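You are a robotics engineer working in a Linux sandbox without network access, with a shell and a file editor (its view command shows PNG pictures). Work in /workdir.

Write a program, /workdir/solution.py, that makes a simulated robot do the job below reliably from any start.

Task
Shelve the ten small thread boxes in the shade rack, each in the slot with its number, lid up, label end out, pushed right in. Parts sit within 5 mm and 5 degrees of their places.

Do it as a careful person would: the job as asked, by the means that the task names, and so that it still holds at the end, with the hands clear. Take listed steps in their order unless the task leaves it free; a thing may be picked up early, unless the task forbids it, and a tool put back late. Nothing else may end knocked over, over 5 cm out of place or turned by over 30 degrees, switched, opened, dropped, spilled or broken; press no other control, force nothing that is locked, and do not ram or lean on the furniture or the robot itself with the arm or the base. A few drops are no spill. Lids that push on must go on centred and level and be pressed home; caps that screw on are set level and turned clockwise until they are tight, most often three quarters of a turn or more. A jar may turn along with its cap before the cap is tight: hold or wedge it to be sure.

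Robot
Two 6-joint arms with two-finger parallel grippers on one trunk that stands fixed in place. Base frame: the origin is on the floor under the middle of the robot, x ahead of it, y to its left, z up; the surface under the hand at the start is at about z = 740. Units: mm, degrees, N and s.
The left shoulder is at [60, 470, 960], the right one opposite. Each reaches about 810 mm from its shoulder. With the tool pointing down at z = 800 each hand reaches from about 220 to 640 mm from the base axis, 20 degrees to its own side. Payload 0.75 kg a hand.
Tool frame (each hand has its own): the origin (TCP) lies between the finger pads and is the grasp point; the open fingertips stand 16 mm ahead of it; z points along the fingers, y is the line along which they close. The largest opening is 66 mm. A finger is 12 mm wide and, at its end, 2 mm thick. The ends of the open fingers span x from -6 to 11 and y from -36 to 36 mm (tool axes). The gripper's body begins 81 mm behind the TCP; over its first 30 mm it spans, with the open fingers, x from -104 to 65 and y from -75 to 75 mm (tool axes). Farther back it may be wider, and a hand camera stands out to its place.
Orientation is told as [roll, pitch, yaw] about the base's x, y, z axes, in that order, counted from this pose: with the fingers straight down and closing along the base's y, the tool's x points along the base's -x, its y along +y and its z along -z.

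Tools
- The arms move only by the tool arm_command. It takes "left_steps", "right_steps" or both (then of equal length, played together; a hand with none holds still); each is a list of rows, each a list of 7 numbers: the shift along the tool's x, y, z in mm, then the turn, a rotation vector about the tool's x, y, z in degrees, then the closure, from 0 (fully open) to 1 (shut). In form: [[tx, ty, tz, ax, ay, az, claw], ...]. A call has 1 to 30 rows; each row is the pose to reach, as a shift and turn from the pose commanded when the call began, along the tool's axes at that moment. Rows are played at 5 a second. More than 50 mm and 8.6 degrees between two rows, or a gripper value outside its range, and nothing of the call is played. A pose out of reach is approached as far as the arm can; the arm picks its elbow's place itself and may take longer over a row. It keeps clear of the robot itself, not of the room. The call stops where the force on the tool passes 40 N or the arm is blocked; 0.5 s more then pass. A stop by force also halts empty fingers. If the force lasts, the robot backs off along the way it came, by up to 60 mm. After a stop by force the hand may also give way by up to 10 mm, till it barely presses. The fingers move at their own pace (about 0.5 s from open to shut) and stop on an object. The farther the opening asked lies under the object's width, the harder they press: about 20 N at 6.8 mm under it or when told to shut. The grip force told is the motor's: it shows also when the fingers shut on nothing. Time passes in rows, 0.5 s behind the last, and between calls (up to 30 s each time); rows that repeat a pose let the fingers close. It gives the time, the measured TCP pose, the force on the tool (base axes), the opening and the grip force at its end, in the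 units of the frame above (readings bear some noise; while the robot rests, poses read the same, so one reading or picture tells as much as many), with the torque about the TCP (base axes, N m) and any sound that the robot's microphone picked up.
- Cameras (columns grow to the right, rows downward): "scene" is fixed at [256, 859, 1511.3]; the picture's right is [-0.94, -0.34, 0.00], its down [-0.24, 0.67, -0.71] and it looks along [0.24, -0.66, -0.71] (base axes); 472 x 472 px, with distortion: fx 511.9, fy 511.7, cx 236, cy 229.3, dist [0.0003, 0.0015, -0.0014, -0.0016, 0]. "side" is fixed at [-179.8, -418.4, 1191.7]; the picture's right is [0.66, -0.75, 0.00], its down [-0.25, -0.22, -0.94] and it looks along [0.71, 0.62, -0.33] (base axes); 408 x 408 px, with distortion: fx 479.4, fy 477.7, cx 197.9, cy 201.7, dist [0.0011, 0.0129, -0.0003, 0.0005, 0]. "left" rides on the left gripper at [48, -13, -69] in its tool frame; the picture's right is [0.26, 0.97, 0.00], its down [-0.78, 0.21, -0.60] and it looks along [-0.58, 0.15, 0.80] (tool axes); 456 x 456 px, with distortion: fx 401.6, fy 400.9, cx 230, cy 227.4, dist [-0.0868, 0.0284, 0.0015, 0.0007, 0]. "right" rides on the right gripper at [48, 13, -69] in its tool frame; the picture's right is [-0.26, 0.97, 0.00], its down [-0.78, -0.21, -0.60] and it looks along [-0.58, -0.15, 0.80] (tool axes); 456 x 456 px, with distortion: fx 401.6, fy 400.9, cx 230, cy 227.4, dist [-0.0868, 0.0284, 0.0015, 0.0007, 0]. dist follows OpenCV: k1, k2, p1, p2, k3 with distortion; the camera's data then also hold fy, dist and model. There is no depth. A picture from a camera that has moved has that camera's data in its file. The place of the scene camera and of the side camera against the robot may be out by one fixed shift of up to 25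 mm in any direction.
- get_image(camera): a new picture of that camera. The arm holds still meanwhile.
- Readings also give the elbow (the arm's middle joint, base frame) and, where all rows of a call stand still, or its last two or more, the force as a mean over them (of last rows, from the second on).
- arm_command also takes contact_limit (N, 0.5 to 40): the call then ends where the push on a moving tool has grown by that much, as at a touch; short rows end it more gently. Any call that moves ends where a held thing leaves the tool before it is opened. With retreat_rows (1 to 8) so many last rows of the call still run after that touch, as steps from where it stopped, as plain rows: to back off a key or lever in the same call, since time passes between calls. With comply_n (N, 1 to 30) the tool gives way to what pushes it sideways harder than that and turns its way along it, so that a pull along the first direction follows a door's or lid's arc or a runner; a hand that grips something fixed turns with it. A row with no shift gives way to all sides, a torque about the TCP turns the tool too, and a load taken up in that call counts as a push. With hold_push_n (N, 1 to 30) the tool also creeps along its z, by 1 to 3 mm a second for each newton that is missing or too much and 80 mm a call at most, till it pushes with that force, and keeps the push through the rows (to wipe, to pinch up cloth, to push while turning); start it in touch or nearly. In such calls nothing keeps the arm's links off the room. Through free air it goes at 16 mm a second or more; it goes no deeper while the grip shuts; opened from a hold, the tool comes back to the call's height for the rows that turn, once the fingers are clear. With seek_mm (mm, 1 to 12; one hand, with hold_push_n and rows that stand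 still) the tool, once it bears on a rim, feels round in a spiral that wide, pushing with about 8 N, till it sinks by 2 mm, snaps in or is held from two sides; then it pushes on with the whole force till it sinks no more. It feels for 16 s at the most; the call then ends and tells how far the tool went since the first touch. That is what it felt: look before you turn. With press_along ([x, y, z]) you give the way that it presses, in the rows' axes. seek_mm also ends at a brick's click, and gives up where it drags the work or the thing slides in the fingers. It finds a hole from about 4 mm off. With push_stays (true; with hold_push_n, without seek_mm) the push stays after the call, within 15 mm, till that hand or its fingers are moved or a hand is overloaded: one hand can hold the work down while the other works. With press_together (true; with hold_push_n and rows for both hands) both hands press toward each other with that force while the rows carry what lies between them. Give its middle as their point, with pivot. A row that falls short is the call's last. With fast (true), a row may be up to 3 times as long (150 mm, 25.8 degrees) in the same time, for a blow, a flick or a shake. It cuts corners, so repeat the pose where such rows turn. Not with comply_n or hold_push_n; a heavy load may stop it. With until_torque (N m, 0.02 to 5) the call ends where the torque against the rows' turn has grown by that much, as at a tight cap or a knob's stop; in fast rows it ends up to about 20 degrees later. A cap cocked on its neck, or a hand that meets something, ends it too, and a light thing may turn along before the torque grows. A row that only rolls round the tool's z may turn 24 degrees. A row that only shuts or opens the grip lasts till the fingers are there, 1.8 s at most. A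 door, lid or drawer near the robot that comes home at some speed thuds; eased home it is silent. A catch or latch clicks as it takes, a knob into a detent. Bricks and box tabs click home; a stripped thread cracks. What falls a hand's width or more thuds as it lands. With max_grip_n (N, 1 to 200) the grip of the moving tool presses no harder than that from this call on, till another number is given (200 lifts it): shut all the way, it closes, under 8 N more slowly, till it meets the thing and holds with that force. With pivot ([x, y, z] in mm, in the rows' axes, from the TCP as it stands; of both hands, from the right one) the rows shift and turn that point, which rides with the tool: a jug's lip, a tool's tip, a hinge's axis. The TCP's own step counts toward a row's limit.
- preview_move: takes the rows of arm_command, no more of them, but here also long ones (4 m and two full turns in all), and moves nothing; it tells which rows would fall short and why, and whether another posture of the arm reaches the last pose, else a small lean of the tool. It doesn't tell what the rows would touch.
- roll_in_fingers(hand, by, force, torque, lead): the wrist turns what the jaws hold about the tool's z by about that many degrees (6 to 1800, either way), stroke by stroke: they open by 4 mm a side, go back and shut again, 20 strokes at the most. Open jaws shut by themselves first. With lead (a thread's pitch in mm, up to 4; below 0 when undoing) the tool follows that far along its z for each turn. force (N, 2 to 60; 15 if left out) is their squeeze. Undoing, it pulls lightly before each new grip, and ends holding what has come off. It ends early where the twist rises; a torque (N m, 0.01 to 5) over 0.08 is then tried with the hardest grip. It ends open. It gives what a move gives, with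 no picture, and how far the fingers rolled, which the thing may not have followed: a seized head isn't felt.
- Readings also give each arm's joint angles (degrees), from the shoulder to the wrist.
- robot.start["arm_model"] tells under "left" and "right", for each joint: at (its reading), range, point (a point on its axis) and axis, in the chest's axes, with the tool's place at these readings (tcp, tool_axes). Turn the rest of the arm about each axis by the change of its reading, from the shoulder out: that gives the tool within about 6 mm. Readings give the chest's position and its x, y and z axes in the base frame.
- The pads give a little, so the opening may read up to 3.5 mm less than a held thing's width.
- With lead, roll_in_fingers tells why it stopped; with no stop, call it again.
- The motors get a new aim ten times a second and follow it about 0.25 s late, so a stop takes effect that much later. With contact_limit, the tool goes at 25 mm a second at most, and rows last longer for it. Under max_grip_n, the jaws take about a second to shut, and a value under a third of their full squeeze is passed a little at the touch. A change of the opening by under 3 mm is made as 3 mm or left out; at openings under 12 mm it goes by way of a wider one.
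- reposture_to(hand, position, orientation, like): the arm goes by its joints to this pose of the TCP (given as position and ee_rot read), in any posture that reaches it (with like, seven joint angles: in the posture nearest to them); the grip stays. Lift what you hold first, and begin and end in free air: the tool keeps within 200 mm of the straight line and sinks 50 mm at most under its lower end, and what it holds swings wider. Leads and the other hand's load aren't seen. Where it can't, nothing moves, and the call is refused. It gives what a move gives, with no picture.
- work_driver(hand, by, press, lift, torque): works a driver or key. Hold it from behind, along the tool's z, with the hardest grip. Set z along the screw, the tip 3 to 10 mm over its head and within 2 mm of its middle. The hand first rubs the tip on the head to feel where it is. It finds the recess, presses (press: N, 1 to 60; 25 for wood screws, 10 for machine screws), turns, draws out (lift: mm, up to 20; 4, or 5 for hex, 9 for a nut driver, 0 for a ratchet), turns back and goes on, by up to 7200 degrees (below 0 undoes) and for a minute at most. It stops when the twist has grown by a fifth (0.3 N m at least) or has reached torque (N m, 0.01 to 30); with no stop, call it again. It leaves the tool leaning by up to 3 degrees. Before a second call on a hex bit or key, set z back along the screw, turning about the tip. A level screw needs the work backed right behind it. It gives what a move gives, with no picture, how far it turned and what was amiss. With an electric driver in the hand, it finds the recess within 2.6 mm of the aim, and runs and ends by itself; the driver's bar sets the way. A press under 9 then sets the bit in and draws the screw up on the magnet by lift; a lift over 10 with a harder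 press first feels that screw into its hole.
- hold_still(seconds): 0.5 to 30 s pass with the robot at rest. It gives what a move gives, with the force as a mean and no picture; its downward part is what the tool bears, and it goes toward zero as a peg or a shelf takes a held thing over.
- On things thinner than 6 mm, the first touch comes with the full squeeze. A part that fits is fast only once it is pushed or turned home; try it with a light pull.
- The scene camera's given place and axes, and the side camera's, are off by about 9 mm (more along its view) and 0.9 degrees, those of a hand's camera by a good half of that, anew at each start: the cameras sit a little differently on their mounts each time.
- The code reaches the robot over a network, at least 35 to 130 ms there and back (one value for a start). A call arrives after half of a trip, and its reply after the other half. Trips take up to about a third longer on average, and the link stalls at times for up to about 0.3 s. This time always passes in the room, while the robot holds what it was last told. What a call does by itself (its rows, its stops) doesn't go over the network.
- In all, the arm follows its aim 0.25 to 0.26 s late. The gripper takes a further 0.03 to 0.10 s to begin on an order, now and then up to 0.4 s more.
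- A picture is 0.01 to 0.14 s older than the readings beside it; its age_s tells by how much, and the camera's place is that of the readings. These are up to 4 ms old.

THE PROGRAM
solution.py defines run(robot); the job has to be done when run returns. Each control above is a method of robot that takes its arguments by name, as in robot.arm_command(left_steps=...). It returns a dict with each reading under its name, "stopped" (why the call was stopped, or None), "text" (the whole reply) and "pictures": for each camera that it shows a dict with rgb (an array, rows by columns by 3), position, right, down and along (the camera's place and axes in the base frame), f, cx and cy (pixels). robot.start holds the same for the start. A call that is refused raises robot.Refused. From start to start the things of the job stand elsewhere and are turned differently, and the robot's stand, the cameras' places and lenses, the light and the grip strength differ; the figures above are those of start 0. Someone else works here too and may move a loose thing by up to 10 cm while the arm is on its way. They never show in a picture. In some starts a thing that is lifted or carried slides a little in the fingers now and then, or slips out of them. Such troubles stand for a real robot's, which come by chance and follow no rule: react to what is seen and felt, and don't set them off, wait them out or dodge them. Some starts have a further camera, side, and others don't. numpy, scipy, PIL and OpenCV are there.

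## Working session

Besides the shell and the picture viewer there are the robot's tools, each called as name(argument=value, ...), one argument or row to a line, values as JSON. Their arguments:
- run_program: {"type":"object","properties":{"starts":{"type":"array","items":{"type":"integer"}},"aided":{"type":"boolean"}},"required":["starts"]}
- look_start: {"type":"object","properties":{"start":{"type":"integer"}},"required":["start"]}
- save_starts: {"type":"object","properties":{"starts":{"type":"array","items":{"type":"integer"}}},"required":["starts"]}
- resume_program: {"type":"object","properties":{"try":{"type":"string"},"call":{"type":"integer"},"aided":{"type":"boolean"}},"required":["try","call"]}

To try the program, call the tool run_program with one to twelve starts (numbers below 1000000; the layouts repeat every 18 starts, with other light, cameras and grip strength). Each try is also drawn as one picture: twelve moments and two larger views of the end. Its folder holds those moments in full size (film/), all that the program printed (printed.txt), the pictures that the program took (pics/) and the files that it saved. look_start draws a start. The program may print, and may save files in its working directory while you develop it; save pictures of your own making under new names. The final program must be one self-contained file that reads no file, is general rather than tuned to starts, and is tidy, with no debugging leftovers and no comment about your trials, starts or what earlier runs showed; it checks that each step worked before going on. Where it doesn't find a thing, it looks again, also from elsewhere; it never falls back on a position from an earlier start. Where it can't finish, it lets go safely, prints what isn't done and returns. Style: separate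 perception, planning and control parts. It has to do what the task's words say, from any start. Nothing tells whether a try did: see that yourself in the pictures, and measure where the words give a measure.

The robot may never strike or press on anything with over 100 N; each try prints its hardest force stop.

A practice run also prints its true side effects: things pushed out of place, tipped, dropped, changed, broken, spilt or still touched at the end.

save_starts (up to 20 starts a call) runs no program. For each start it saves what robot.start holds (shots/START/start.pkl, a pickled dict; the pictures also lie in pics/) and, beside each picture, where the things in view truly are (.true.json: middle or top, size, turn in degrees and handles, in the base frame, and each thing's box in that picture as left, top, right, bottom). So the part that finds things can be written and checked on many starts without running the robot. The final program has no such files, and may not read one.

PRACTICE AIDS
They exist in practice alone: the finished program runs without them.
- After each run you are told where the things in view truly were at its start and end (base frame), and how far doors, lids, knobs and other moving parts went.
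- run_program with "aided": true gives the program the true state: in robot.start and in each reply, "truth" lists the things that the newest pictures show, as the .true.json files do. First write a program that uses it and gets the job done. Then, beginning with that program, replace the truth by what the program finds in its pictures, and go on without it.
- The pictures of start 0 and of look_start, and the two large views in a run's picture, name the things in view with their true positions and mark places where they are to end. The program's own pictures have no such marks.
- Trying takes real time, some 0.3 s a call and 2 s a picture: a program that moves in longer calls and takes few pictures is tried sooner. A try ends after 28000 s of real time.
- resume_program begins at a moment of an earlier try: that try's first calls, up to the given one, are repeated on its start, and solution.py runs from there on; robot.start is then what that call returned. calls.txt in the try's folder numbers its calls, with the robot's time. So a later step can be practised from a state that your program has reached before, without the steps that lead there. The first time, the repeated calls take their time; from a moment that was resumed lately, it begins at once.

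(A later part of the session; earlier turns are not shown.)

View /tmp/prev12.png

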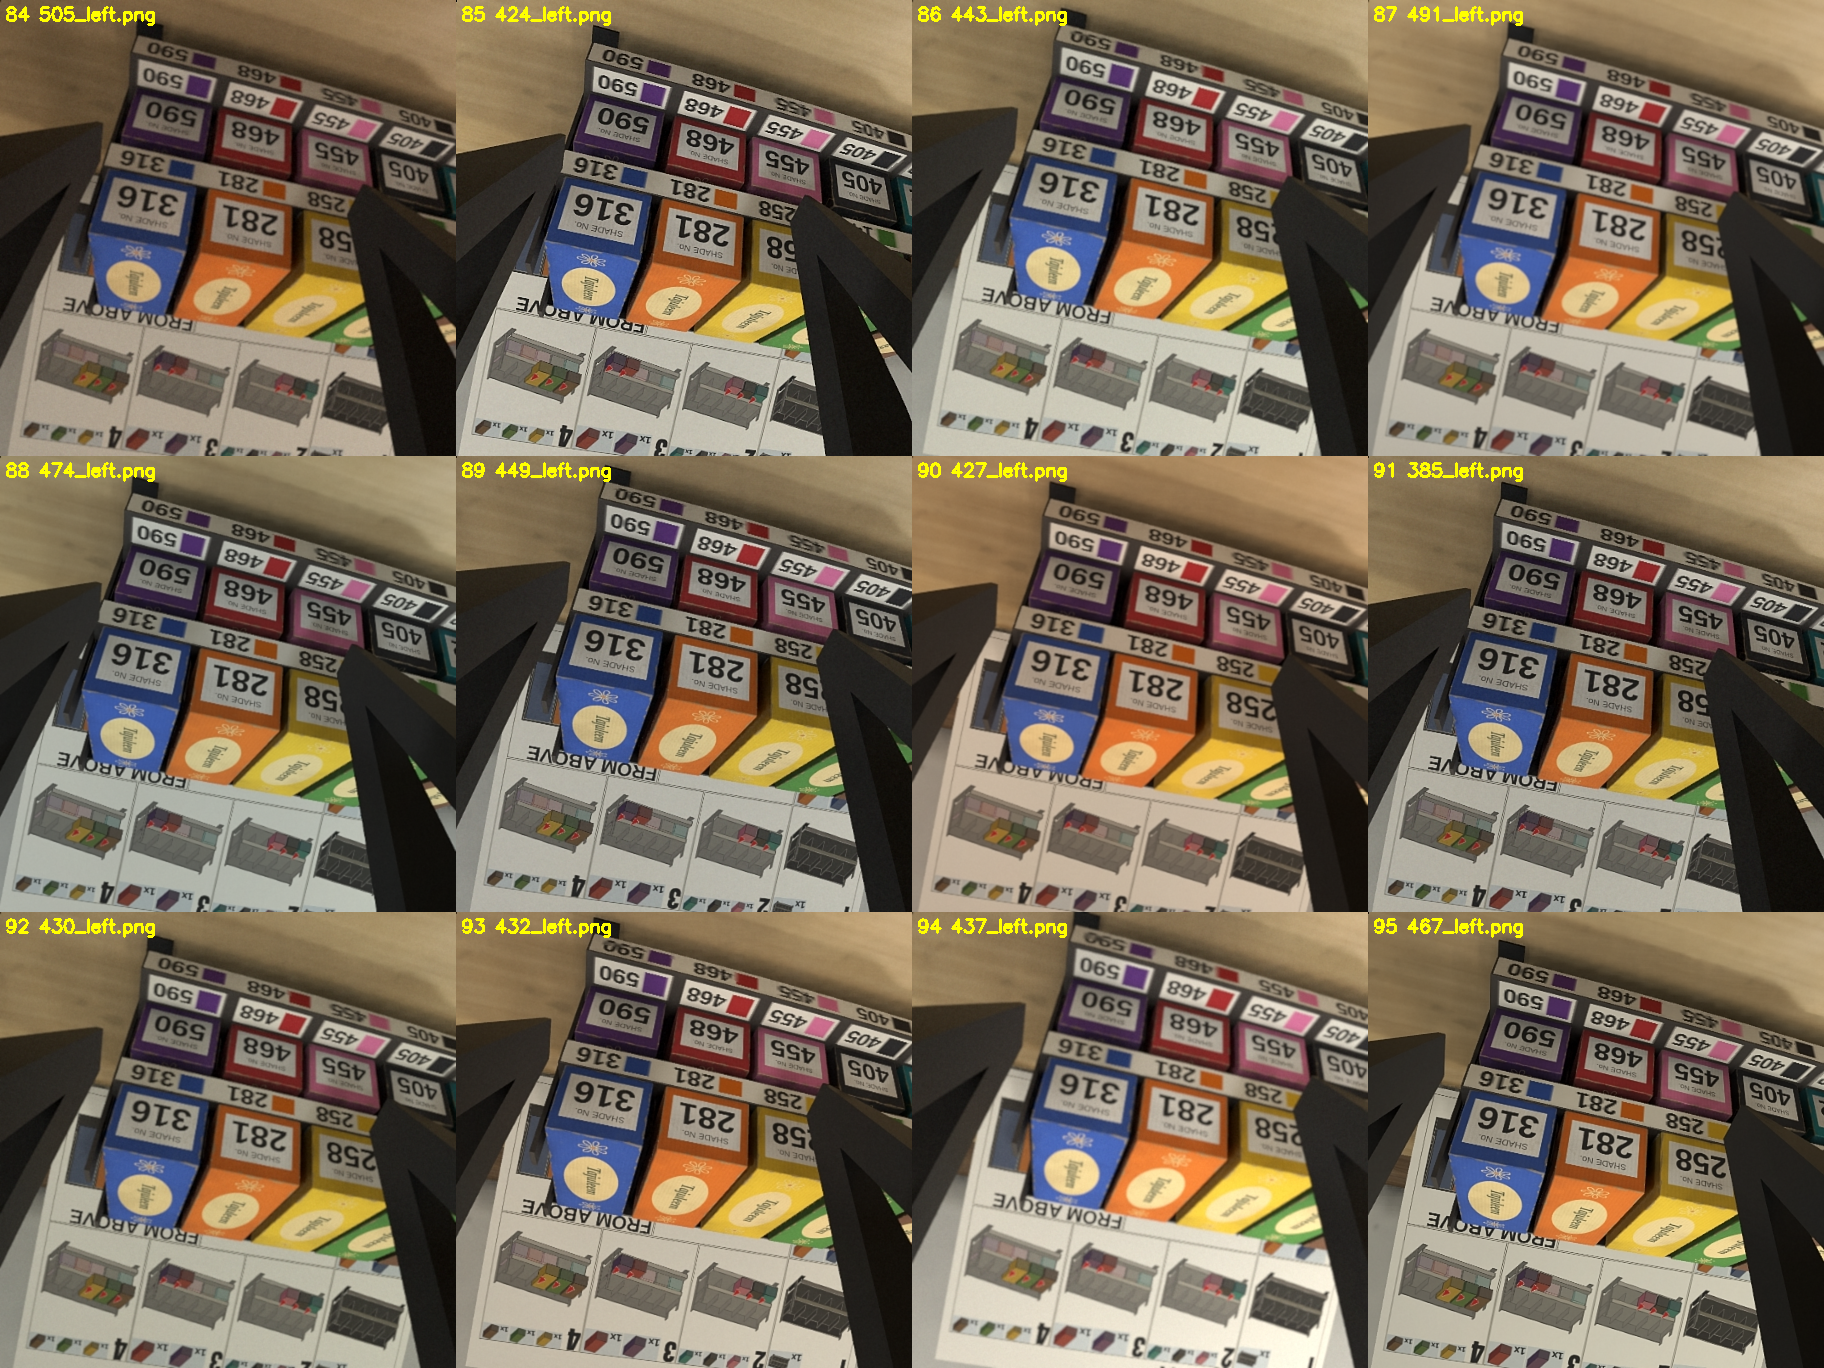

